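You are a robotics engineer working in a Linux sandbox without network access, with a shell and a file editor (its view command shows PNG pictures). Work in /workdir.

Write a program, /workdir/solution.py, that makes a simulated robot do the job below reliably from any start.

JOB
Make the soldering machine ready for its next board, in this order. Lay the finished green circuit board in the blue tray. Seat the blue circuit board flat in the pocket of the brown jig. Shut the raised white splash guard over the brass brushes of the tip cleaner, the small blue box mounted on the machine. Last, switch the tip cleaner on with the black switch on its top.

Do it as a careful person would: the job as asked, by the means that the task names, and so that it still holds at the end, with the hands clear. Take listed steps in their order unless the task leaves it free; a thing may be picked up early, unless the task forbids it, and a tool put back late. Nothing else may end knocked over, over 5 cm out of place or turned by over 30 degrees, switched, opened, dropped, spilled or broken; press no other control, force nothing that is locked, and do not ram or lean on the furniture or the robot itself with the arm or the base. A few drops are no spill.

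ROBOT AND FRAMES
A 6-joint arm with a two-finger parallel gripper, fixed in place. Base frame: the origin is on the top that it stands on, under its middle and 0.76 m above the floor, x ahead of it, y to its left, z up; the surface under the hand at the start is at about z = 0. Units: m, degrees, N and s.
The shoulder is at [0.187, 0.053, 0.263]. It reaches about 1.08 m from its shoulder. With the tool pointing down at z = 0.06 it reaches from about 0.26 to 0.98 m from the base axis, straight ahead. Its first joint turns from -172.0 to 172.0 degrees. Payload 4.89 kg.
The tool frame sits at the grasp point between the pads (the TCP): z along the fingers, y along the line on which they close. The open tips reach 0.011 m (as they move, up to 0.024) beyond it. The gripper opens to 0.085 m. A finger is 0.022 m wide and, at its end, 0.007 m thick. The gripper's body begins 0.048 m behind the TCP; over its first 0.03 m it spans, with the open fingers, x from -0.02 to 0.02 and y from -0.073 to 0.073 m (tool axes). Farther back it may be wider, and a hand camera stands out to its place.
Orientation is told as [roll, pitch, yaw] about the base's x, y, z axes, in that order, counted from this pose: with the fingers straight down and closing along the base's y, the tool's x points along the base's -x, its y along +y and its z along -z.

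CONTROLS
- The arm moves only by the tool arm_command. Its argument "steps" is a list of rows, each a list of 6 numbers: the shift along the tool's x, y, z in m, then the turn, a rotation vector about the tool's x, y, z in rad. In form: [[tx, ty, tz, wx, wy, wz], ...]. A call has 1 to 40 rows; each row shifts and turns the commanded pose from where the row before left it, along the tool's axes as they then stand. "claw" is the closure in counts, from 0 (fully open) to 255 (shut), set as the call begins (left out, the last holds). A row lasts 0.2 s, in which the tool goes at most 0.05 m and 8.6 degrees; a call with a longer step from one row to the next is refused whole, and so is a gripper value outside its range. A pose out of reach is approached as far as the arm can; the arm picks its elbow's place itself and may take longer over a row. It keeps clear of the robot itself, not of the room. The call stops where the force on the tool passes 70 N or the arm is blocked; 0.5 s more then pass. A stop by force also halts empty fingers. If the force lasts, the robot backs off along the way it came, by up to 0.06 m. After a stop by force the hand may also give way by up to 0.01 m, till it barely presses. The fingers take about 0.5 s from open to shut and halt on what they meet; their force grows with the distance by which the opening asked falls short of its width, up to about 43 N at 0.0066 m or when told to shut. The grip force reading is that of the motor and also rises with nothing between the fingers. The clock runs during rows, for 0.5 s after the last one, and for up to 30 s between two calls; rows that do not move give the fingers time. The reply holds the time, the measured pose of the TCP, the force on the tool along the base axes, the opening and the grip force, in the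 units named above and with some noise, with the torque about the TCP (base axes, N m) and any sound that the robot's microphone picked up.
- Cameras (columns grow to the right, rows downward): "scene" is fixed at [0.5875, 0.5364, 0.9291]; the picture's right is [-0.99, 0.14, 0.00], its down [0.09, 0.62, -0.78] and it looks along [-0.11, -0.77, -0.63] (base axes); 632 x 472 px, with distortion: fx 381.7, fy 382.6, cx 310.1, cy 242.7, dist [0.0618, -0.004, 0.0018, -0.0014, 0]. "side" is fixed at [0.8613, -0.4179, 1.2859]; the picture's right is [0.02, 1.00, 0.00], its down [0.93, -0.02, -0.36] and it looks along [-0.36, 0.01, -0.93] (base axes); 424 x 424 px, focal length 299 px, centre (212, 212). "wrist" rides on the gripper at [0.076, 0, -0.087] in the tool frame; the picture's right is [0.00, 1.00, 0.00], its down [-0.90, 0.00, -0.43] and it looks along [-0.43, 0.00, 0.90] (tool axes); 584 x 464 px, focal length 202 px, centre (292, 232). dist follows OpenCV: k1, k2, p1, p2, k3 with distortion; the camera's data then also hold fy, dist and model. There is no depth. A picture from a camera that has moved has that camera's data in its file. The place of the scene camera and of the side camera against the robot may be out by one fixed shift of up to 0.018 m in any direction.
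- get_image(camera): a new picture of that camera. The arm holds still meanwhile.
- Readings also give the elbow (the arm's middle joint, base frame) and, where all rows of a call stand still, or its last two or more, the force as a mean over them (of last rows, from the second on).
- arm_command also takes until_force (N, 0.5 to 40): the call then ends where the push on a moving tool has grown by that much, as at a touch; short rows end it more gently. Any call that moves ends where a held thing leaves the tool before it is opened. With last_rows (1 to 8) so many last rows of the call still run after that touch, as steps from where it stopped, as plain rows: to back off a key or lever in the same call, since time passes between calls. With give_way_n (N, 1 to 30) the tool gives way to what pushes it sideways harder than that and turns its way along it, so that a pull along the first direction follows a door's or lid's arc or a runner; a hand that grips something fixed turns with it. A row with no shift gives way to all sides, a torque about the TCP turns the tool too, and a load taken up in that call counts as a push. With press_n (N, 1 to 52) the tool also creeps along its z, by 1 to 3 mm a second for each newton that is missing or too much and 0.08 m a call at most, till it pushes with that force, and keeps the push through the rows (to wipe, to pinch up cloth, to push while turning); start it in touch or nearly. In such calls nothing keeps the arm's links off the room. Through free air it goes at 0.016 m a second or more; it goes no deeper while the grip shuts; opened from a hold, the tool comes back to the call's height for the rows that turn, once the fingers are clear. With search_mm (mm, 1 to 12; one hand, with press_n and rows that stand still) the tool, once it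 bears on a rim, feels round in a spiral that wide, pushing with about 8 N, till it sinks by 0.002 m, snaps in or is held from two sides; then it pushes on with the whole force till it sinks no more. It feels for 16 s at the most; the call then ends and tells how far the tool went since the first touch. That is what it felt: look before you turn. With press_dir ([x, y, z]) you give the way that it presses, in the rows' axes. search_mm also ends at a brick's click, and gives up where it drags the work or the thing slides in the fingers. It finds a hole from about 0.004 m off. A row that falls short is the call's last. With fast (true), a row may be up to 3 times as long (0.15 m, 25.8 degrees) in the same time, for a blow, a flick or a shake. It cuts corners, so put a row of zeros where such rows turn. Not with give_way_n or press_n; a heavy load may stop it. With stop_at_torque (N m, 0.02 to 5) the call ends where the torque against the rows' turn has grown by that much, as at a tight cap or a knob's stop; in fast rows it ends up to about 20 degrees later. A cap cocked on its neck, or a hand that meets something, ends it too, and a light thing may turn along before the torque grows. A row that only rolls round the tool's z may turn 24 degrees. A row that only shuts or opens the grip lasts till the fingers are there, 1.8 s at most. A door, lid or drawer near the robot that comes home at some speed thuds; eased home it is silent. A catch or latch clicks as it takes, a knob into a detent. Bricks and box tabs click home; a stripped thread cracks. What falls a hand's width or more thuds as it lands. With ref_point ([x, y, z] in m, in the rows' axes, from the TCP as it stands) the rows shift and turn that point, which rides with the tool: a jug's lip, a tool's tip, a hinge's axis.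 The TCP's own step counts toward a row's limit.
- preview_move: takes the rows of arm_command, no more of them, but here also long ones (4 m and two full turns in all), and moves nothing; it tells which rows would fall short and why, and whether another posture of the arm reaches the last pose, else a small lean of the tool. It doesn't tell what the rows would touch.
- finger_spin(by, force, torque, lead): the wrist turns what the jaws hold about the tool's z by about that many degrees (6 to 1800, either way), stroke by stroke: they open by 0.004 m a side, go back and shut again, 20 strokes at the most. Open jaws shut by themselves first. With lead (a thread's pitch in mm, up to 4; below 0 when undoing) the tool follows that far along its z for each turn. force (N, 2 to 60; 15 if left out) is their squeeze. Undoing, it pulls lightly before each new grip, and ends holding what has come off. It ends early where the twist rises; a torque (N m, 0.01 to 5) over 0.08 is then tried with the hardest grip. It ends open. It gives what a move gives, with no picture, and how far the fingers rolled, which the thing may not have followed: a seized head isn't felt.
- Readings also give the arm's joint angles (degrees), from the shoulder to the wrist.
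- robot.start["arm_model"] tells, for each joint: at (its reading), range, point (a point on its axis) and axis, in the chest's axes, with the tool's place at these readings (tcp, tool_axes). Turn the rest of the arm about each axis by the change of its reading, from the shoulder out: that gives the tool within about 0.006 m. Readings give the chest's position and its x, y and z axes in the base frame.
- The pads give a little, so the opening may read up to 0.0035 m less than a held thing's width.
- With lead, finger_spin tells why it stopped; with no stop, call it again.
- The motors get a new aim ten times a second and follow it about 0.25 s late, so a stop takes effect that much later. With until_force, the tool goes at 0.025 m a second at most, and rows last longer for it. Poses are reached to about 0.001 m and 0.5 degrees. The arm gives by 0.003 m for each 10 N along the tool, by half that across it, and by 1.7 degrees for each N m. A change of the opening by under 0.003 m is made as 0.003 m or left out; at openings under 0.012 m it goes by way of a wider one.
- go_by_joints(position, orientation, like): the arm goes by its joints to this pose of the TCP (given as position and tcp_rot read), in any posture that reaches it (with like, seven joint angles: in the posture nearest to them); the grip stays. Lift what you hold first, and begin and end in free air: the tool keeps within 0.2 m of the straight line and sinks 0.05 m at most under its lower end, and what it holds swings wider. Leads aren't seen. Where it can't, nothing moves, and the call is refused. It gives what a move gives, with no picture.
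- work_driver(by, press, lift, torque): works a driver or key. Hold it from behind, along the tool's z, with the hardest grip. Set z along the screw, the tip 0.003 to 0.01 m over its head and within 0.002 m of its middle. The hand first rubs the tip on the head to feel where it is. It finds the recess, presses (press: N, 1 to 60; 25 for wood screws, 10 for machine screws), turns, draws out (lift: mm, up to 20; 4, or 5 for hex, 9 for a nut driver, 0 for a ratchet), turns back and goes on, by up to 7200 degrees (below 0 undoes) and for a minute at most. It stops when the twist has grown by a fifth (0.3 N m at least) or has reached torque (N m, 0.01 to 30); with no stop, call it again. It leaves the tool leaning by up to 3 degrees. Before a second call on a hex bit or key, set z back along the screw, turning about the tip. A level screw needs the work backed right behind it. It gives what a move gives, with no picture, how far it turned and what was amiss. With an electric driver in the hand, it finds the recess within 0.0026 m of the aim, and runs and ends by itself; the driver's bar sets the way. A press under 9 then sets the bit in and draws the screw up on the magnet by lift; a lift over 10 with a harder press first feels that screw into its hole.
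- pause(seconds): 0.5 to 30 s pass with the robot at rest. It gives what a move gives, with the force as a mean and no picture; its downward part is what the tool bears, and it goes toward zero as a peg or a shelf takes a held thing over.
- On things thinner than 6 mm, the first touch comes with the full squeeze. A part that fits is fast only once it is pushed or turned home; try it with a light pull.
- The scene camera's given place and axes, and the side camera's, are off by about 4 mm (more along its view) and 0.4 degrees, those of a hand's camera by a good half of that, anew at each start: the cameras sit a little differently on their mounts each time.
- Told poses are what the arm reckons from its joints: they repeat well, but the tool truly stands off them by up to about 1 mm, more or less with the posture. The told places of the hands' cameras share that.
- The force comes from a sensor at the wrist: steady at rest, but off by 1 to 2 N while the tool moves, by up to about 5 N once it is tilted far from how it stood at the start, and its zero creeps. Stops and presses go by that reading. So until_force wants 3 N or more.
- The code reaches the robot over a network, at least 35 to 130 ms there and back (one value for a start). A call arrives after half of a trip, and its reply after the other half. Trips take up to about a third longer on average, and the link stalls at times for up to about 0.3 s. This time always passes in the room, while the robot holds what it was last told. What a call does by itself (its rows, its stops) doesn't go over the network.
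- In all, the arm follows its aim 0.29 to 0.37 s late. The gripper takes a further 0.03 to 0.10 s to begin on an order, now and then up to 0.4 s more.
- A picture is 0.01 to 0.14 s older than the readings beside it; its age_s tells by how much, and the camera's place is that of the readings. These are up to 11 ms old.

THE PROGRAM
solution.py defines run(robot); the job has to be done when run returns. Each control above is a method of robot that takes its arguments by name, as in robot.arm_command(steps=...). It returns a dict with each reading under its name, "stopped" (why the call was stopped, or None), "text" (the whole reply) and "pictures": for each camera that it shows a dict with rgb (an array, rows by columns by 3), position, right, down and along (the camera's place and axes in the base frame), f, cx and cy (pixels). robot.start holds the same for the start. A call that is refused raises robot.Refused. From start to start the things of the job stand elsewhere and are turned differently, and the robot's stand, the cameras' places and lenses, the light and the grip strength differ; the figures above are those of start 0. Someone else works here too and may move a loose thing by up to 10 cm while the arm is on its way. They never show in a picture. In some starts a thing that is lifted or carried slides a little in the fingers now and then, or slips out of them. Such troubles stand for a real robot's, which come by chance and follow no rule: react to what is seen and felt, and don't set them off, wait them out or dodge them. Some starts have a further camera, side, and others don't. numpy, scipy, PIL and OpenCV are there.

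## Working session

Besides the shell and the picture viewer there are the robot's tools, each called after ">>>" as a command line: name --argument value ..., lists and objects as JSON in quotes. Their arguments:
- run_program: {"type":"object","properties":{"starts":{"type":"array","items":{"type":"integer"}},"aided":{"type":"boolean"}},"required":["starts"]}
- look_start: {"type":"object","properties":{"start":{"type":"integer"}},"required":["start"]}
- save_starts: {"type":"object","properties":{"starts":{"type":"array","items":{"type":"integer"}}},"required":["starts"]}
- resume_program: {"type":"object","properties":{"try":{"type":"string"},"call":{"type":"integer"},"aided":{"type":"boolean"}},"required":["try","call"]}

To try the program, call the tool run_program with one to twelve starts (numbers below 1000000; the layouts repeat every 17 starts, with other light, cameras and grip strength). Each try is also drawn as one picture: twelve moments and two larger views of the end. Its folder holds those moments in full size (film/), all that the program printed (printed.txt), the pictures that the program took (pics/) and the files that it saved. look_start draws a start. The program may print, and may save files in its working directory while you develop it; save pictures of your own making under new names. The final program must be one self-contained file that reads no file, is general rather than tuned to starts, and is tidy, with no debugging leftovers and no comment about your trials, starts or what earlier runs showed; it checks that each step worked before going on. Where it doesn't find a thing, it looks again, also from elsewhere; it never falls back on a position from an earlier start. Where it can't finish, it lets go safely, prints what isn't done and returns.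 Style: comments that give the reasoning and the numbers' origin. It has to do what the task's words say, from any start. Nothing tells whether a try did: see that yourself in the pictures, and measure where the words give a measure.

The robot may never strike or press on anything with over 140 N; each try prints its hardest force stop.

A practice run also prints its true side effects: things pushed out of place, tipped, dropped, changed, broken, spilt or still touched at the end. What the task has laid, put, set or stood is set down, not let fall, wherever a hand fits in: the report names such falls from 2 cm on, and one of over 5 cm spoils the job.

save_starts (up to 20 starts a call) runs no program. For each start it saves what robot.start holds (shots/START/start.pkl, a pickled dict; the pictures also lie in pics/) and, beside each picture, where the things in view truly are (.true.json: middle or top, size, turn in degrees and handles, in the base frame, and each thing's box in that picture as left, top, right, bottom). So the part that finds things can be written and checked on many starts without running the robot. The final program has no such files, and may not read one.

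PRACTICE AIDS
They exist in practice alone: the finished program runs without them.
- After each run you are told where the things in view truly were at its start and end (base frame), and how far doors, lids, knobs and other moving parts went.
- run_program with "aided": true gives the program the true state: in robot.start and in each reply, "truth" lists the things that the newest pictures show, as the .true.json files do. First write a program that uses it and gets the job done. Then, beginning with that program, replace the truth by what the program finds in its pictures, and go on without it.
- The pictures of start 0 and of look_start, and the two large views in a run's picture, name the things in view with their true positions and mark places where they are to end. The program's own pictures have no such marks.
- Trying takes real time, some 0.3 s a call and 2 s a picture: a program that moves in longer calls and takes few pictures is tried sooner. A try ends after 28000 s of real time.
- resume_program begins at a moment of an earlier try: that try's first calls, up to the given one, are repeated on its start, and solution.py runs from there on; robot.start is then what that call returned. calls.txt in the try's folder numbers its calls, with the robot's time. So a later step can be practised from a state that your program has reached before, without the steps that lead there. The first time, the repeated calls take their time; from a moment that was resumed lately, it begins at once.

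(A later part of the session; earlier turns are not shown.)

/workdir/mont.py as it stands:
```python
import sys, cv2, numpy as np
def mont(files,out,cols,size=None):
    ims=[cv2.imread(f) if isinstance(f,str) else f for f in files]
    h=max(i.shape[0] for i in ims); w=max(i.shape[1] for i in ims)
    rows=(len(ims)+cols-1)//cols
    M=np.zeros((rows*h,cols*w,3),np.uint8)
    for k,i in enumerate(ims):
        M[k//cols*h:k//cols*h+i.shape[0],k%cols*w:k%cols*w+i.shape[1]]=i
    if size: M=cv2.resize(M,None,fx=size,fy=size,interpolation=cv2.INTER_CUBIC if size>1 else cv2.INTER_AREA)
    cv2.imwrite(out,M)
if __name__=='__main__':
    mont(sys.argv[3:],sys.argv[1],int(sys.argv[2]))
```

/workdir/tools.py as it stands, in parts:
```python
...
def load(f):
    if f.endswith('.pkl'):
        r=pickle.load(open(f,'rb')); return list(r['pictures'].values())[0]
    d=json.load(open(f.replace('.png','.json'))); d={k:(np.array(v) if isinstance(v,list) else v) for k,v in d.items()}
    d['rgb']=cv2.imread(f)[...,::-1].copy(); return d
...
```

>>> run_program --starts '[1,12]' --aided true

```text
start 1: the program ran to its end; ended at 42 s after 44 calls; force stops 0; side effects: none; picture: runs/008_start1/film.png
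truly, at the start (base frame, m): circuit board middle [0.619, -0.023, 0.186], turned -163.0 degrees; blue board tray top [0.334, 0.09, 0.003], turned -135.0 degrees; circuit board middle [0.517, 0.525, 0.006], turned -69.0 degrees; jig pocket top [0.761, -0.104, 0.2], turned -135.0 degrees; splash guard middle [0.985, -0.187, 0.295], turned to 90.0 degrees (shut 0.0, open 105.0); tip cleaner switch middle [1.031, -0.118, 0.254], turned to -12.0 degrees (shut -12.0, open 12.0)
truly, at the end (base frame, m): circuit board middle [0.619, -0.023, 0.186], turned -163.0 degrees; blue board tray top [0.334, 0.09, 0.003], turned -135.0 degrees; circuit board middle [0.517, 0.525, 0.006], turned -69.0 degrees; jig pocket top [0.761, -0.104, 0.2], turned -135.0 degrees; splash guard middle [0.959, -0.162, 0.253], turned to -0.0 degrees (shut 0.0, open 105.0); tip cleaner switch middle [1.03, -0.118, 0.254], turned to 11.9 degrees (shut -12.0, open 12.0); left brass roller brush middle [0.977, -0.132, 0.233], turned to 13873.3 degrees (shut 0.0, open 360.0); right brass roller brush middle [0.96, -0.149, 0.233], turned to 13873.3 degrees (shut 0.0, open 360.0); dross tray middle [0.963, -0.145, 0.202], turned -135.0 degrees; soldering iron middle [0.851, 0.039, 0.145], turned -135.0 degrees; board jig middle [0.761, -0.104, 0.196], turned -135.0 degrees; sliding table middle [0.675, -0.108, 0.169], slid to 0.0 (shut 0.0, open 0.38); station cord middle [1.004, 0.083, 0.086]; soldering station middle [0.94, 0.209, 0.169], turned -135.0 degrees; cleaner signal lead middle [1.123, -0.083, 0.097]; cleaner motor lead middle [1.143, -0.087, 0.102]
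truly, parts that move: splash guard turns from 0 (shut) to 105 (open) degrees: 90 at the start, -0 to 90 on the way, -0 at the end; tip cleaner switch turns from -12 (shut) to 12 (open) degrees: -12 at the start, -12 to 11.9 on the way, 11.9 at the end; right brass roller brush turns from 0 (shut) to 360 (open) degrees: 0 at the start, 0 to 13873.3 on the way, 13873.3 at the end; left brass roller brush turns from 0 (shut) to 360 (open) degrees: 0 at the start, 0 to 13873.3 on the way, 13873.3 at the end; sliding table slides from 0 (shut) to 380 (open) mm: 0 at the start, 0 to 0 on the way, 0 at the end
 the row's line, as far along as the tool got F [1.1, -2.4, -0.3] J [-16.6, 59.1, 0.0, 36.4, 124.9, 84.7, -154.2] [ -17.   36. -154.] ['heard: click']
t: 35.7
position: [1.0248, -0.1238, 0.282]
tcp_rot: [-18.3, 23.9, 135.1]
ft_force: [1.1, -2.4, -0.3]
wrist_torque: [0.24, 0.09, 0.12]
grip_width: 0.0
grasp_force: 26.9
joint angles: [-16.6, 59.1, 0.0, 36.4, 124.9, 84.7, -154.2]
elbow: [0.4121, -0.0971, 0.481]
joints allow a turn about the tool's z of: [330.0, -20.0]
chest position: [-0.0001, 0.0001, 0.2629]
chest axes: [[1.0, 0.0, 0.0], [0.0, 1.0, 0.0], [0.0, 0.0, 1.0]]
heard: click
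stopped in row 5: the force on the tool changed by as much as was asked; the commanded pose now lies on the row's line, as far along as the tool got
corner [-0.01150897 -0.02768587  0.00270418]
t: 36.9
position: [1.025, -0.1237, 0.2825]
tcp_rot: [-18.3, 24.0, 135.1]
ft_force: [1.0, -2.4, -0.3]
mean force: [1.2, -2.44, -0.07]
wrist_torque: [0.23, 0.07, 0.11]
grip_width: 0.0
grasp_force: 26.9
joint angles: [-16.6, 59.1, 0.0, 36.4, 125.0, 84.6, -154.2]
elbow: [0.4121, -0.0971, 0.481]
chest position: [-0.0001, 0.0001, 0.2629]
chest axes: [[1.0, 0.0, 0.0], [0.0, 1.0, 0.0], [0.0, 0.0, 1.0]]
w4 [('splash guard', -0.0), ('tip cleaner switch', 11.9), ('left brass roller brush', 3398.9), ('right brass roller brush', 3398.9)]
  -> [1.0247, -0.1229, 0.3327] [-18.3, 24.0, 135.1] err [-0.1  0.9  0.7] None F [0.7, -2.4, -0.7] J [-16.5, 58.5, 0.0, 30.2, 118.1, 84.7, -154.1] [ -17.   30. -154.] []
w5 [('splash guard', -0.0), ('tip cleaner switch', 11.9), ('left brass roller brush', 6330.8), ('right brass roller brush', 6330.8)]
  -> [0.9178, -0.0594, 0.3619] [-18.5, 24.2, 135.0] err [-0.9  0.8 -0.1] None F [0.5, -2.9, -0.2] J [-14.1, 37.0, 0.0, 64.8, 131.7, 85.8, -152.0] [ -14.   65. -152.] []
w6 [('splash guard', -0.0), ('tip cleaner switch', 11.9), ('left brass roller brush', 9755.2), ('right brass roller brush', 9755.2), ('sliding table', 0.0)]
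s6 [('splash guard', -0.0), ('tip cleaner switch', 11.9), ('left brass roller brush', 10068.5), ('right brass roller brush', 10068.5), ('sliding table', 0.0)]
t: 41.6
position: [0.9181, -0.0597, 0.3616]
tcp_rot: [-18.3, 24.0, 135.1]
ft_force: [1.0, -2.6, -0.2]
mean force: [1.13, -2.71, -0.35]
wrist_torque: [0.27, 0.11, 0.15]
grip_width: 0.0
grasp_force: 26.5
joint angles: [-14.1, 37.2, 0.0, 64.5, 131.3, 85.8, -152.0]
elbow: [0.311, -0.0559, 0.6021]
chest position: [-0.0001, 0.0001, 0.2629]
chest axes: [[1.0, 0.0, 0.0], [0.0, 1.0, 0.0], [0.0, 0.0, 1.0]]

start 12: the program ran to its end; ended at 38 s after 44 calls; force stops 0; side effects: none; picture: runs/008_start12/film.png
truly, at the start (base frame, m): circuit board middle [0.662, -0.1, 0.186], turned 166.0 degrees; blue board tray top [0.567, -0.305, 0.003], turned -45.0 degrees; circuit board middle [0.226, -0.358, 0.006], turned -148.0 degrees; jig pocket top [0.67, 0.125, 0.2], turned -45.0 degrees; splash guard middle [0.753, 0.349, 0.295], turned to 90.0 degrees (shut 0.0, open 105.0); tip cleaner switch middle [0.683, 0.394, 0.254], turned to -12.0 degrees (shut -12.0, open 12.0); soldering station switch middle [0.301, 0.178, 0.204], turned to -12.0 degrees (shut -12.0, open 12.0); board jig middle [0.67, 0.125, 0.196], turned -45.0 degrees; soldering station middle [0.356, 0.303, 0.169], turned -45.0 degrees; soldering iron middle [0.527, 0.214, 0.145], turned -45.0 degrees; sliding table middle [0.674, 0.038, 0.169], slid to 0.0 (shut 0.0, open 0.38)
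truly, at the end (base frame, m): circuit board middle [0.662, -0.1, 0.186], turned 166.0 degrees; blue board tray top [0.567, -0.305, 0.003], turned -45.0 degrees; circuit board middle [0.226, -0.358, 0.006], turned -148.0 degrees; jig pocket top [0.67, 0.125, 0.2], turned -45.0 degrees; splash guard middle [0.727, 0.323, 0.253], turned to -0.0 degrees (shut 0.0, open 105.0); tip cleaner switch middle [0.683, 0.394, 0.254], turned to -12.0 degrees (shut -12.0, open 12.0); left brass roller brush middle [0.697, 0.341, 0.233], turned to 0.0 degrees (shut 0.0, open 360.0); right brass roller brush middle [0.714, 0.324, 0.233], turned to 0.0 degrees (shut 0.0, open 360.0); dross tray middle [0.711, 0.327, 0.202], turned -45.0 degrees; soldering iron middle [0.527, 0.214, 0.145], turned -45.0 degrees; board jig middle [0.67, 0.125, 0.196], turned -45.0 degrees; sliding table middle [0.674, 0.038, 0.169], slid to 0.0 (shut 0.0, open 0.38); station cord middle [0.483, 0.368, 0.086]; cleaner signal lead middle [0.649, 0.487, 0.097]; soldering station middle [0.356, 0.303, 0.169], turned -45.0 degrees; cleaner motor lead middle [0.653, 0.507, 0.102]
truly, parts that move: splash guard turns from 0 (shut) to 105 (open) degrees: 90 at the start, -0 to 90 on the way, -0 at the end; tip cleaner switch turns from -12 (shut) to 12 (open) degrees: -12 at the start, -12 to -12 on the way, -12 at the end; soldering station switch turns from -12 (shut) to 12 (open) degrees: -12 at the start, -12 to -12 on the way, -12 at the end; sliding table slides from 0 (shut) to 380 (open) mm: 0 at the start, 0 to 0 on the way, 0 at the end; right brass roller brush turns from 0 (shut) to 360 (open) degrees: 0 at the start, 0 to 0 on the way, 0 at the end; left brass roller brush turns from 0 (shut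) to 360 (open) degrees: 0 at the start, 0 to 0 on the way, 0 at the end
changed by as much as was asked; the commanded pose now lies on the row's line, as far along as the tool got F [0.9, -0.4, 1.3] J [20.0, 29.5, 0.0, 82.2, 126.4, 86.8, 155.6] [ 20.  82. 156.] []
t: 32.4
position: [0.697, 0.3894, 0.2791]
tcp_rot: [3.3, 14.7, -134.8]
ft_force: [0.9, -0.4, 1.3]
wrist_torque: [-0.14, -0.05, 0.0]
grip_width: 0.0
grasp_force: 28.9
joint angles: [20.0, 29.5, 0.0, 82.2, 126.4, 86.8, 155.6]
elbow: [0.254, 0.078, 0.6329]
joints allow a turn about the tool's z of: [20.0, -330.0]
chest position: [0.0, 0.0, 0.263]
chest axes: [[1.0, 0.0, 0.0], [0.0, 1.0, 0.0], [0.0, 0.0, 1.0]]
stopped in row 3: the force on the tool changed by as much as was asked; the commanded pose now lies on the row's line, as far along as the tool got
corner [-0.01152532 -0.02856613  0.00074773]
t: 33.4
position: [0.6968, 0.3896, 0.279]
tcp_rot: [3.4, 14.6, -134.8]
ft_force: [1.5, -2.4, 1.0]
mean force: [1.14, -1.43, 1.19]
wrist_torque: [-0.23, -0.03, 0.01]
grip_width: 0.0
grasp_force: 29.3
joint angles: [20.1, 29.5, 0.0, 82.2, 126.4, 86.9, 155.7]
elbow: [0.2539, 0.079, 0.6331]
chest position: [0.0, 0.0, 0.263]
chest axes: [[1.0, 0.0, 0.0], [0.0, 1.0, 0.0], [0.0, 0.0, 1.0]]
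w4 [('splash guard', -0.0), ('tip cleaner switch', -12.0), ('left brass roller brush', 0.0), ('right brass roller brush', 0.0), ('sliding table', 0.0)]
  -> [0.6963, 0.3899, 0.3295] [3.2, 14.7, -134.8] err [-0.7  0.5  0.4] None F [0.5, 0.5, 0.1] J [20.1, 27.3, 0.0, 77.9, 119.9, 86.7, 155.7] [ 20.  78. 156.] []
w5 [('splash guard', -0.0), ('tip cleaner switch', -12.0), ('left brass roller brush', 0.0), ('right brass roller brush', 0.0), ('sliding table', 0.0)]
  -> [0.6328, 0.2841, 0.3591] [3.2, 14.9, -134.8] err [-0.6  0.8  0. ] None F [-0.4, 0.3, 0.9] J [12.2, 11.9, 0.0, 94.5, 120.7, 84.6, 148.1] [ 12.  95. 148.] []
w6 [('splash guard', -0.0), ('tip cleaner switch', -12.0), ('left brass roller brush', 0.0), ('right brass roller brush', 0.0), ('sliding table', 0.0)]
s6 [('splash guard', -0.0), ('tip cleaner switch', -12.0), ('left brass roller brush', 0.0), ('right brass roller brush', 0.0), ('sliding table', 0.0)]
t: 37.6
position: [0.6328, 0.2841, 0.3591]
tcp_rot: [3.2, 14.7, -134.8]
ft_force: [-0.2, 0.7, 1.1]
mean force: [-0.3, 0.48, 1.14]
wrist_torque: [-0.09, 0.03, -0.02]
grip_width: 0.0
grasp_force: 29.7
joint angles: [12.3, 12.0, 0.0, 94.4, 120.5, 84.8, 148.1]
elbow: [0.1451, 0.0261, 0.6789]
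chest position: [0.0, 0.0, 0.263]
chest axes: [[1.0, 0.0, 0.0], [0.0, 1.0, 0.0], [0.0, 0.0, 1.0]]
```

```bash
cd /workdir; for s in 1 12; do grep -E '^(  ->|[a-z][0-9]+ |edge|corner|heard|\[|[0-9]| \[|mean)' runs/008_start$s/printed.txt | cut -c1-230 | sed 's/the force on the tool changed by as much as was asked; the commanded pose now lies on the row.s line, as far along as the tool got//' ; echo; done; python - <<'E'
from tools import *
for s in (1,12):
    mont([load(f'runs/008_start{s}/{n}.pkl')['rgb'][...,::-1] for n in 'g0 g1 g2 h60 h20 g3 w0 w5 w6'.split()],f'v/g{s}.png',3)
E
```

```text
0.4250344377539967 0.391995429400349 0.13417375 0.2421000000000001 0.09991116053774975
15 0.0
20 0.0
25 0.0
30 22.73708569301336
  -> [0.9087, -0.1276, 0.4815] [-18.4, 23.9, 135.0] err [0.9 0.3 0.2] None F [0.7, -2.3, -0.5] J [-19.5, 35.7, 0.0, 49.3, 114.0, 83.1, -156.7] [ -20.   49. -157.] []
g0 [('splash guard', 90.0), ('tip cleaner switch', -12.0), ('right brass roller brush', 0.0), ('left brass roller brush', 0.0), ('sliding table', 0.0)]
  -> [0.9964, -0.2159, 0.4016] [-18.3, 23.9, 135.1] err [0.2 0.4 0.3] None F [0.9, -2.0, -0.4] J [-23.2, 57.4, 0.0, 21.9, 108.0, 81.4, -160.0] [ -23.   22. -160.] []
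g1 [('splash guard', 90.0), ('tip cleaner switch', -12.0), ('right brass roller brush', 0.0), ('left brass roller brush', 0.0), ('sliding table', 0.0)]
  -> [0.9969, -0.216, 0.3536] [-18.4, 24.0, 135.1] err [0.7 0.3 0.3] None F [1.2, -2.3, 0.1] J [-23.2, 55.9, 0.0, 32.1, 116.7, 81.4, -160.0] [ -23.   32. -160.] []
g2 [('splash guard', 90.0), ('tip cleaner switch', -12.0), ('right brass roller brush', 0.0), ('left brass roller brush', 0.0), ('sliding table', 0.0)]
  -> [0.9714, -0.1906, 0.3529] [-18.4, 24.0, 135.1] err [0.3 0.6 0.4] None F [1.5, -2.8, -0.6] J [-22.2, 49.2, 0.0, 44.7, 122.8, 81.9, -159.1] [ -22.   45. -159.] []
h80 [('splash guard', 77.0), ('tip cleaner switch', -12.0), ('right brass roller brush', 0.0), ('left brass roller brush', 0.0), ('sliding table', 0.0)]
s80 [('splash guard', 77.0), ('tip cleaner switch', -12.0), ('right brass roller brush', 0.0), ('left brass roller brush', 0.0), ('sliding table', 0.0)]
  -> [0.9546, -0.1741, 0.3451] [-18.4, 24.0, 135.1] err [0.3 0.3 0.5] None F [1.6, -3.0, 0.2] J [-21.6, 45.7, 0.0, 52.1, 126.8, 82.2, -158.5] [ -22.   52. -159.] []
h60 [('splash guard', 59.8), ('tip cleaner switch', -12.0), ('right brass roller brush', 0.0), ('left brass roller brush', 0.0), ('sliding table', 0.0)]
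s60 [('splash guard', 59.8), ('tip cleaner switch', -12.0), ('right brass roller brush', 0.0), ('left brass roller brush', 0.0), ('sliding table', 0.0)]
  -> [0.9414, -0.1606, 0.3295] [-18.3, 24.0, 135.0] err [ 0.9 -0.   0.4] None F [0.8, -3.2, -0.2] J [-21.0, 43.6, 0.0, 58.2, 130.8, 82.5, -158.0] [ -21.   58. -158.] []
h40 [('splash guard', 8.6), ('tip cleaner switch', -12.0), ('right brass roller brush', 0.0), ('left brass roller brush', 0.0), ('sliding table', 0.0)]
s40 [('splash guard', -0.0), ('tip cleaner switch', -12.0), ('right brass roller brush', 0.0), ('left brass roller brush', 0.0), ('sliding table', 0.0)]
  -> [0.9318, -0.1512, 0.3088] [-18.3, 24.0, 135.1] err [0.6 0.1 1. ] None F [1.0, -2.2, -0.3] J [-20.6, 42.6, 0.0, 63.1, 134.7, 82.7, -157.7] [ -21.   63. -158.] []
h20 [('splash guard', -0.0), ('tip cleaner switch', -12.0), ('right brass roller brush', 0.0), ('left brass roller brush', 0.0), ('sliding table', 0.0)]
s20 [('splash guard', -0.0), ('tip cleaner switch', -12.0), ('right brass roller brush', 0.0), ('left brass roller brush', 0.0), ('sliding table', 0.0)]
  -> [0.9286, -0.1483, 0.2937] [-18.3, 24.0, 135.1] err [0.3 0.1 0.4] None F [1.0, -2.6, 0.4] J [-20.4, 42.8, 0.0, 65.1, 136.9, 82.7, -157.6] [ -20.   65. -158.] []
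h8 [('splash guard', -0.0), ('tip cleaner switch', -12.0), ('right brass roller brush', 0.0), ('left brass roller brush', 0.0), ('sliding table', 0.0)]
s8 [('splash guard', -0.0), ('tip cleaner switch', -12.0), ('right brass roller brush', 0.0), ('left brass roller brush', 0.0), ('sliding table', 0.0)]
  -> [0.9288, -0.1484, 0.2835] [-18.4, 24.0, 135.0] err [ 0.5  0.  10.2] stopped in row 16:  F [1.7,
edge [0.000354   0.07070564 0.00222714]
  -> [0.9286, -0.1486, 0.3329] [-18.3, 24.0, 135.1] err [-0.2 -0.2 -0.6] None F [0.9, -2.7, -0.6] J [-20.5, 41.2, 0.0, 61.8, 132.0, 82.8, -157.6] [ -20.   62. -158.] []
g3 [('splash guard', -0.0), ('tip cleaner switch', -12.0), ('right brass roller brush', 0.0), ('left brass roller brush', 0.0), ('sliding table', 0.0)]
[[ 0.001  -0.0202 -0.0183]
 [ 0.0142 -0.0184 -0.0143]
 [ 0.001  -0.0002 -0.0273]
 [ 0.0142  0.0017 -0.0232]]
  -> [1.0255, -0.1234, 0.3192] [-18.2, 23.9, 135.1] err [ 0.1  0.3 -0.1] None F [0.9, -2.5, -0.4] J [-16.5, 58.8, 0.0, 31.6, 119.6, 84.7, -154.1] [ -17.   31. -154.] []
w0 [('splash guard', -0.0), ('tip cleaner switch', -12.0), ('left brass roller brush', 0.0), ('right brass roller brush', 0.0)]
  -> [1.0252, -0.1235, 0.291] [-18.3, 24.0, 135.1] err [-0.2  0.2 -0.3] None F [0.8, -2.7, 0.3] J [-16.6, 59.0, 0.0, 35.5, 123.8, 84.6, -154.1] [ -17.   35. -154.] []
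w1 [('splash guard', -0.0), ('tip cleaner switch', -12.0), ('left brass roller brush', 0.0), ('right brass roller brush', 0.0)]
  -> [1.0253, -0.1237, 0.2834] [-18.4, 24.0, 135.1] err [-0.1 -0.   4.1] stopped in row 12:  F [1.4,
corner [-0.01108471 -0.02796872  0.00410418]
mean force: [1.7, -2.42, 1.02]
w2 [('splash guard', -0.0), ('tip cleaner switch', -11.3), ('left brass roller brush', 0.0), ('right brass roller brush', 0.0)]
  -> [1.0252, -0.1237, 0.2833] [-18.4, 24.0, 135.0] err [-0.1  0.  11.9] stopped in row 4:  F [2.1, 
corner [-0.01115542 -0.02789801  0.00400418]
mean force: [2.22, -2.06, 1.51]
w3 [('splash guard', -0.0), ('tip cleaner switch', -11.0), ('left brass roller brush', 0.0), ('right brass roller brush', 0.0)]
  -> [1.0248, -0.1238, 0.282] [-18.3, 23.9, 135.1] err [-0.4 -0.1 10.7] stopped in row 5:  F [1.1, -
heard: click
corner [-0.01150897 -0.02768587  0.00270418]
mean force: [1.2, -2.44, -0.07]
w4 [('splash guard', -0.0), ('tip cleaner switch', 11.9), ('left brass roller brush', 3398.9), ('right brass roller brush', 3398.9)]
  -> [1.0247, -0.1229, 0.3327] [-18.3, 24.0, 135.1] err [-0.1  0.9  0.7] None F [0.7, -2.4, -0.7] J [-16.5, 58.5, 0.0, 30.2, 118.1, 84.7, -154.1] [ -17.   30. -154.] []
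w5 [('splash guard', -0.0), ('tip cleaner switch', 11.9), ('left brass roller brush', 6330.8), ('right brass roller brush', 6330.8)]
  -> [0.9178, -0.0594, 0.3619] [-18.5, 24.2, 135.0] err [-0.9  0.8 -0.1] None F [0.5, -2.9, -0.2] J [-14.1, 37.0, 0.0, 64.8, 131.7, 85.8, -152.0] [ -14.   65. -152.] []
w6 [('splash guard', -0.0), ('tip cleaner switch', 11.9), ('left brass roller brush', 9755.2), ('right brass roller brush', 9755.2), ('sliding table', 0.0)]
s6 [('splash guard', -0.0), ('tip cleaner switch', 11.9), ('left brass roller brush', 10068.5), ('right brass roller brush', 10068.5), ('sliding table', 0.0)]
mean force: [1.13, -2.71, -0.35]

0.4250288304502628 0.3919262292767759 0.1339039 0.242 0.09999239971117806
15 54.80166670624823
  -> [0.6902, 0.2807, 0.4813] [3.3, 14.6, -134.8] err [-0.1 -0.2 -0.7] None F [-0.2, 0.0, 0.3] J [10.9, 17.2, 0.0, 69.6, 100.7, 84.6, 146.8] [ 11.  70. 147.] []
g0 [('splash guard', 90.0), ('tip cleaner switch', -12.0), ('right brass roller brush', 0.0), ('left brass roller brush', 0.0), ('sliding table', 0.0)]
  -> [0.7785, 0.3698, 0.402] [3.3, 14.5, -134.7] err [-0.2  0.5  0. ] None F [-0.2, 0.2, 0.2] J [16.5, 35.2, 0.0, 54.6, 104.2, 86.0, 152.1] [ 16.  55. 152.] []
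g1 [('splash guard', 90.0), ('tip cleaner switch', -12.0), ('right brass roller brush', 0.0), ('left brass roller brush', 0.0), ('sliding table', 0.0)]
  -> [0.779, 0.3696, 0.3539] [3.3, 14.7, -134.7] err [ 0.3  0.3 -0.1] None F [0.2, 0.5, 0.9] J [16.4, 35.6, 0.0, 61.1, 111.2, 85.9, 152.1] [ 16.  61. 152.] []
g2 [('splash guard', 90.0), ('tip cleaner switch', -12.0), ('right brass roller brush', 0.0), ('left brass roller brush', 0.0), ('sliding table', 0.0)]
  -> [0.7536, 0.3442, 0.3525] [3.4, 14.7, -134.7] err [ 0.   0.  -0.7] None F [0.7, 0.4, 0.3] J [15.0, 30.5, 0.0, 69.4, 114.4, 85.6, 150.7] [ 15.  69. 151.] []
h80 [('splash guard', 79.0), ('tip cleaner switch', -12.0), ('right brass roller brush', 0.0), ('left brass roller brush', 0.0), ('sliding table', 0.0)]
s80 [('splash guard', 79.0), ('tip cleaner switch', -12.0), ('right brass roller brush', 0.0), ('left brass roller brush', 0.0), ('sliding table', 0.0)]
  -> [0.7367, 0.3274, 0.3449] [3.3, 14.7, -134.8] err [-0.1  0.  -0.4] None F [0.2, 1.0, 0.8] J [14.0, 27.6, 0.0, 75.1, 117.0, 85.3, 149.8] [ 14.  75. 150.] []
h60 [('splash guard', 59.7), ('tip cleaner switch', -12.0), ('right brass roller brush', 0.0), ('left brass roller brush', 0.0), ('sliding table', 0.0)]
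s60 [('splash guard', 59.7), ('tip cleaner switch', -12.0), ('right brass roller brush', 0.0), ('left brass roller brush', 0.0), ('sliding table', 0.0)]
  -> [0.7226, 0.3134, 0.3294] [3.3, 14.7, -134.7] err [-0.3 -0.1 -0.4] None F [-0.3, 0.3, 0.9] J [13.1, 25.6, 0.0, 80.4, 120.3, 85.1, 148.9] [ 13.  80. 149.] []
h40 [('splash guard', 17.4), ('tip cleaner switch', -12.0), ('right brass roller brush', 0.0), ('left brass roller brush', 0.0), ('sliding table', 0.0)]
s40 [('splash guard', 11.8), ('tip cleaner switch', -12.0), ('right brass roller brush', 0.0), ('left brass roller brush', 0.0), ('sliding table', 0.0)]
  -> [0.7142, 0.304, 0.3081] [3.3, 14.7, -134.8] err [ 0.5 -0.2 -0.4] None F [0.3, 0.6, 0.8] J [12.5, 24.9, 0.0, 84.7, 123.8, 84.9, 148.3] [ 12.  85. 148.] ['heard: thud']
h20 [('splash guard', -0.0), ('tip cleaner switch', -12.0), ('right brass roller brush', 0.0), ('left brass roller brush', 0.0), ('sliding table', 0.0)]
s20 [('splash guard', -0.0), ('tip cleaner switch', -12.0), ('right brass roller brush', 0.0), ('left brass roller brush', 0.0), ('sliding table', 0.0)]
  -> [0.7108, 0.3011, 0.2938] [3.3, 14.7, -134.8] err [ 0.  -0.3 -0.2] None F [-0.1, 0.8, 0.9] J [12.3, 25.1, 0.0, 86.7, 125.9, 84.9, 148.1] [ 12.  87. 148.] []
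h8 [('splash guard', -0.0), ('tip cleaner switch', -12.0), ('right brass roller brush', 0.0), ('left brass roller brush', 0.0), ('sliding table', 0.0)]
s8 [('splash guard', -0.0), ('tip cleaner switch', -12.0), ('right brass roller brush', 0.0), ('left brass roller brush', 0.0), ('sliding table', 0.0)]
  -> [0.7108, 0.3023, 0.2839] [3.3, 14.7, -134.7] err [0.  0.9 9.9] stopped in row 15:  F [0.7, 1.0,
edge [0.0006392 0.0703666 0.0019374]
  -> [0.7105, 0.302, 0.3339] [3.4, 14.7, -134.7] err [-0.3 -0.3  0. ] None F [-0.1, -0.5, 0.4] J [12.4, 23.3, 0.0, 83.1, 120.5, 85.0, 148.2] [ 12.  83. 148.] []
g3 [('splash guard', -0.0), ('tip cleaner switch', -12.0), ('right brass roller brush', 0.0), ('left brass roller brush', 0.0), ('sliding table', 0.0)]
[[-0.0084 -0.0166 -0.02  ]
 [ 0.0056 -0.0168 -0.0208]
 [-0.0084  0.0047 -0.0256]
 [ 0.0056  0.0045 -0.0264]]
  -> [0.6967, 0.3896, 0.3182] [3.5, 14.6, -134.7] err [ 0.5  0.2 -0.2] None F [0.2, 0.4, 0.4] J [20.1, 27.8, 0.0, 78.8, 121.3, 87.0, 155.7] [ 20.  79. 156.] []
w0 [('splash guard', -0.0), ('tip cleaner switch', -12.0), ('left brass roller brush', 0.0), ('right brass roller brush', 0.0), ('sliding table', 0.0)]
  -> [0.6968, 0.3896, 0.2902] [3.4, 14.7, -134.7] err [ 0.6  0.2 -0.2] None F [0.0, 0.3, 0.5] J [20.1, 29.0, 0.0, 81.3, 125.1, 86.9, 155.6] [ 20.  81. 156.] []
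w1 [('splash guard', -0.0), ('tip cleaner switch', -12.0), ('left brass roller brush', 0.0), ('right brass roller brush', 0.0), ('sliding table', 0.0)]
  -> [0.697, 0.3894, 0.2797] [3.4, 14.7, -134.7] err [0.8 0.  1.3] stopped in row 13:  F [0.9, -0.1,
corner [-0.01152532 -0.02856613  0.00134773]
mean force: [1.84, -0.12, 0.6]
w2 [('splash guard', -0.0), ('tip cleaner switch', -12.0), ('left brass roller brush', 0.0), ('right brass roller brush', 0.0), ('sliding table', 0.0)]
  -> [0.697, 0.3894, 0.2787] [3.6, 14.8, -134.7] err [ 0.  0. 11.] stopped in row 5:  F [0.5, -0.4, 
corner [-0.01152532 -0.02856613  0.00034773]
mean force: [0.62, 0.01, 0.46]
w3 [('splash guard', -0.0), ('tip cleaner switch', -12.0), ('left brass roller brush', 0.0), ('right brass roller brush', 0.0), ('sliding table', 0.0)]
  -> [0.697, 0.3894, 0.2791] [3.3, 14.7, -134.8] err [ 0.   0.  12.4] stopped in row 3:  F [0.9, -0.
corner [-0.01152532 -0.02856613  0.00074773]
mean force: [1.14, -1.43, 1.19]
w4 [('splash guard', -0.0), ('tip cleaner switch', -12.0), ('left brass roller brush', 0.0), ('right brass roller brush', 0.0), ('sliding table', 0.0)]
  -> [0.6963, 0.3899, 0.3295] [3.2, 14.7, -134.8] err [-0.7  0.5  0.4] None F [0.5, 0.5, 0.1] J [20.1, 27.3, 0.0, 77.9, 119.9, 86.7, 155.7] [ 20.  78. 156.] []
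w5 [('splash guard', -0.0), ('tip cleaner switch', -12.0), ('left brass roller brush', 0.0), ('right brass roller brush', 0.0), ('sliding table', 0.0)]
  -> [0.6328, 0.2841, 0.3591] [3.2, 14.9, -134.8] err [-0.6  0.8  0. ] None F [-0.4, 0.3, 0.9] J [12.2, 11.9, 0.0, 94.5, 120.7, 84.6, 148.1] [ 12.  95. 148.] []
w6 [('splash guard', -0.0), ('tip cleaner switch', -12.0), ('left brass roller brush', 0.0), ('right brass roller brush', 0.0), ('sliding table', 0.0)]
s6 [('splash guard', -0.0), ('tip cleaner switch', -12.0), ('left brass roller brush', 0.0), ('right brass roller brush', 0.0), ('sliding table', 0.0)]
mean force: [-0.3, 0.48, 1.14]
```

View /workdir/v/g1.png

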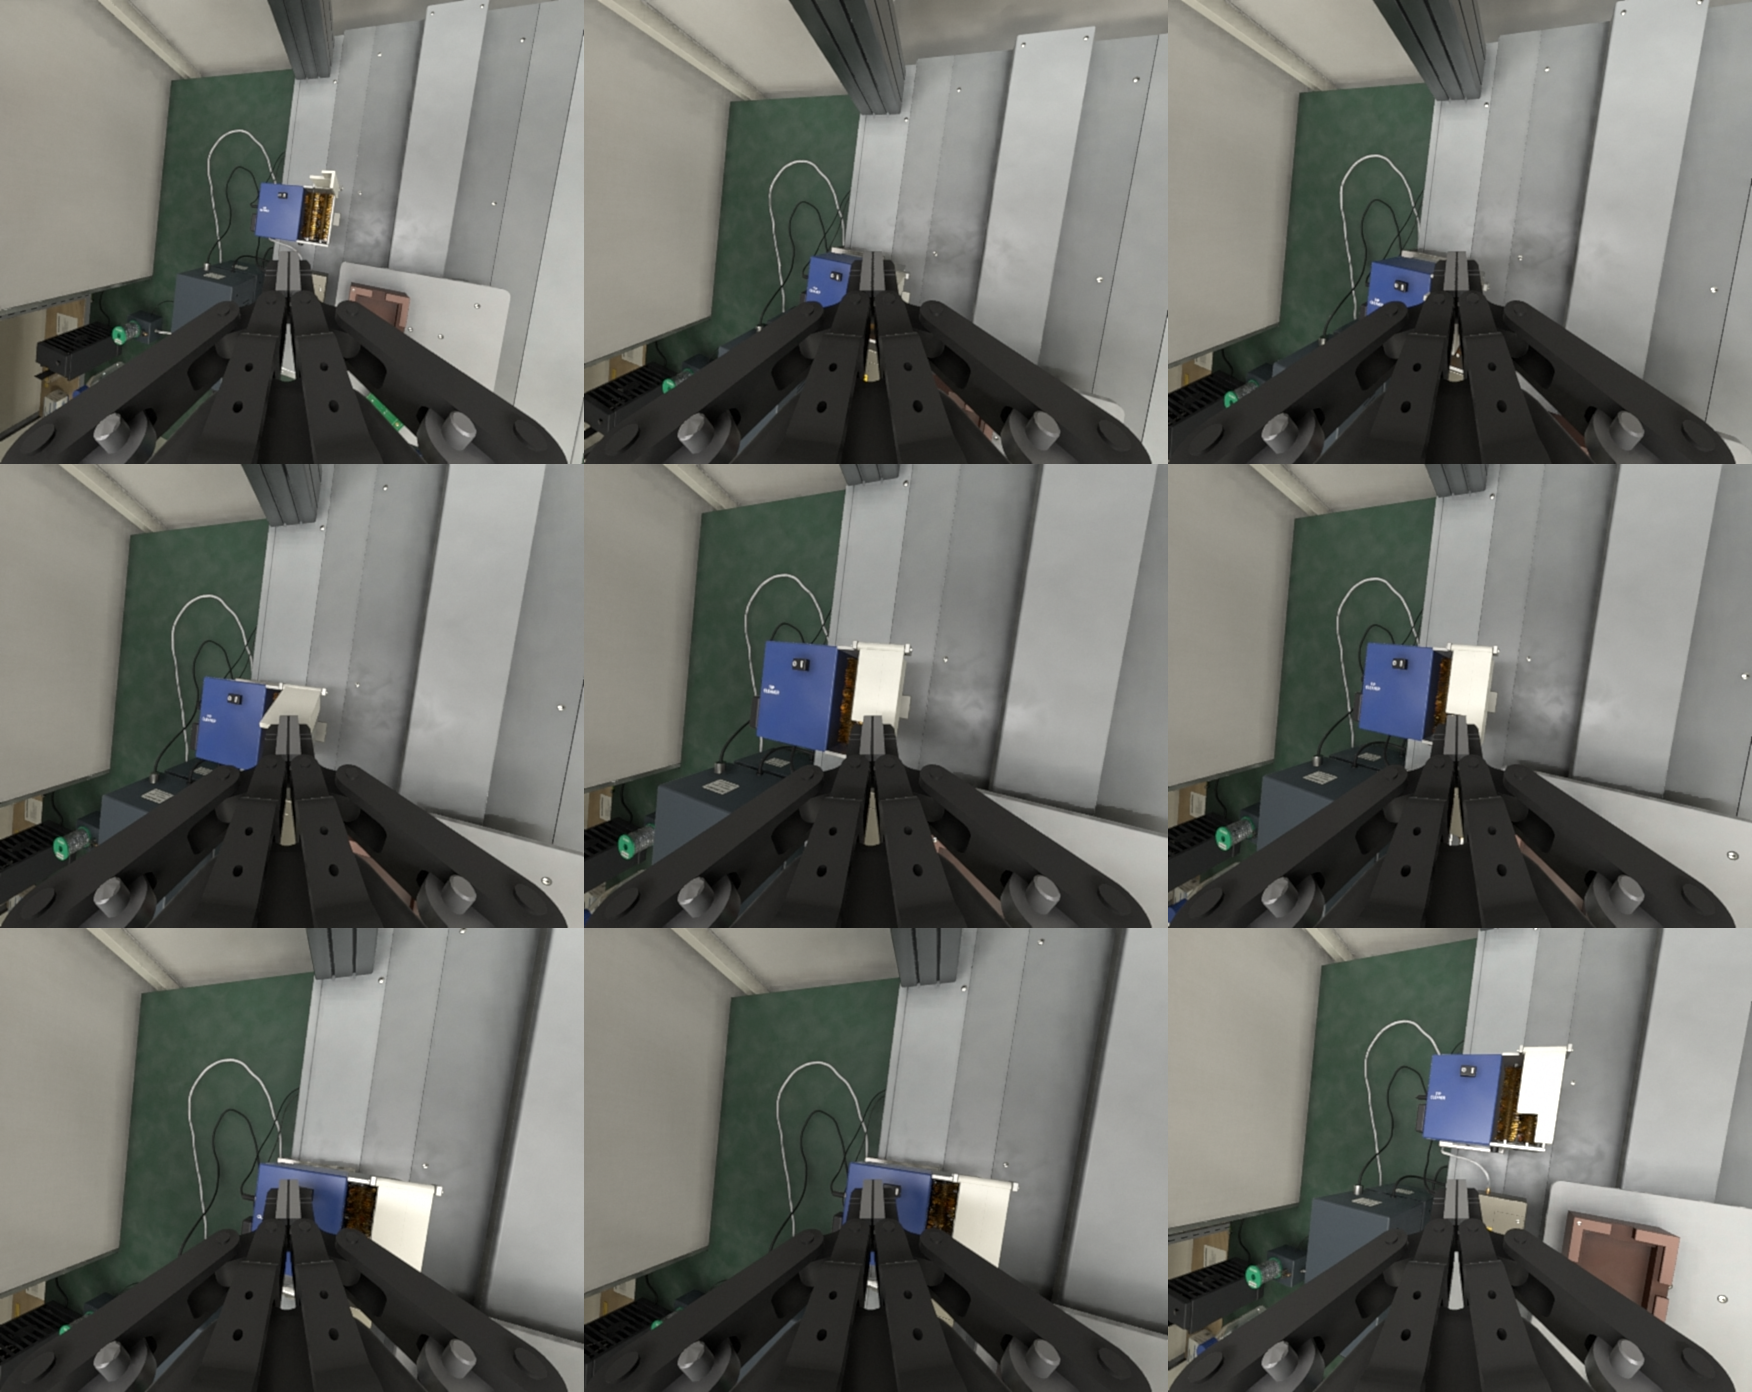

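```bash
cd /workdir; ls runs/005_start0; python - <<'E'
from tools import *
ims=[]
for n in 'b2 b4 j1 j2 j3 j5'.split():
    c=load(f'runs/005_start0/{n}.pkl'); ims.append(c['rgb'][150:370,180:405,::-1])
mont(ims,'v/a.png',3,2.8)
E
```

```text
b0.pkl
b1.pkl
b2.pkl
b3.pkl
b4.pkl
calls.txt
film
film.png
j0.pkl
j1.pkl
j2.pkl
j3.pkl
j4.pkl
j5.pkl
pics
printed.txt
solution.py
under.pkl
under2.pkl
```

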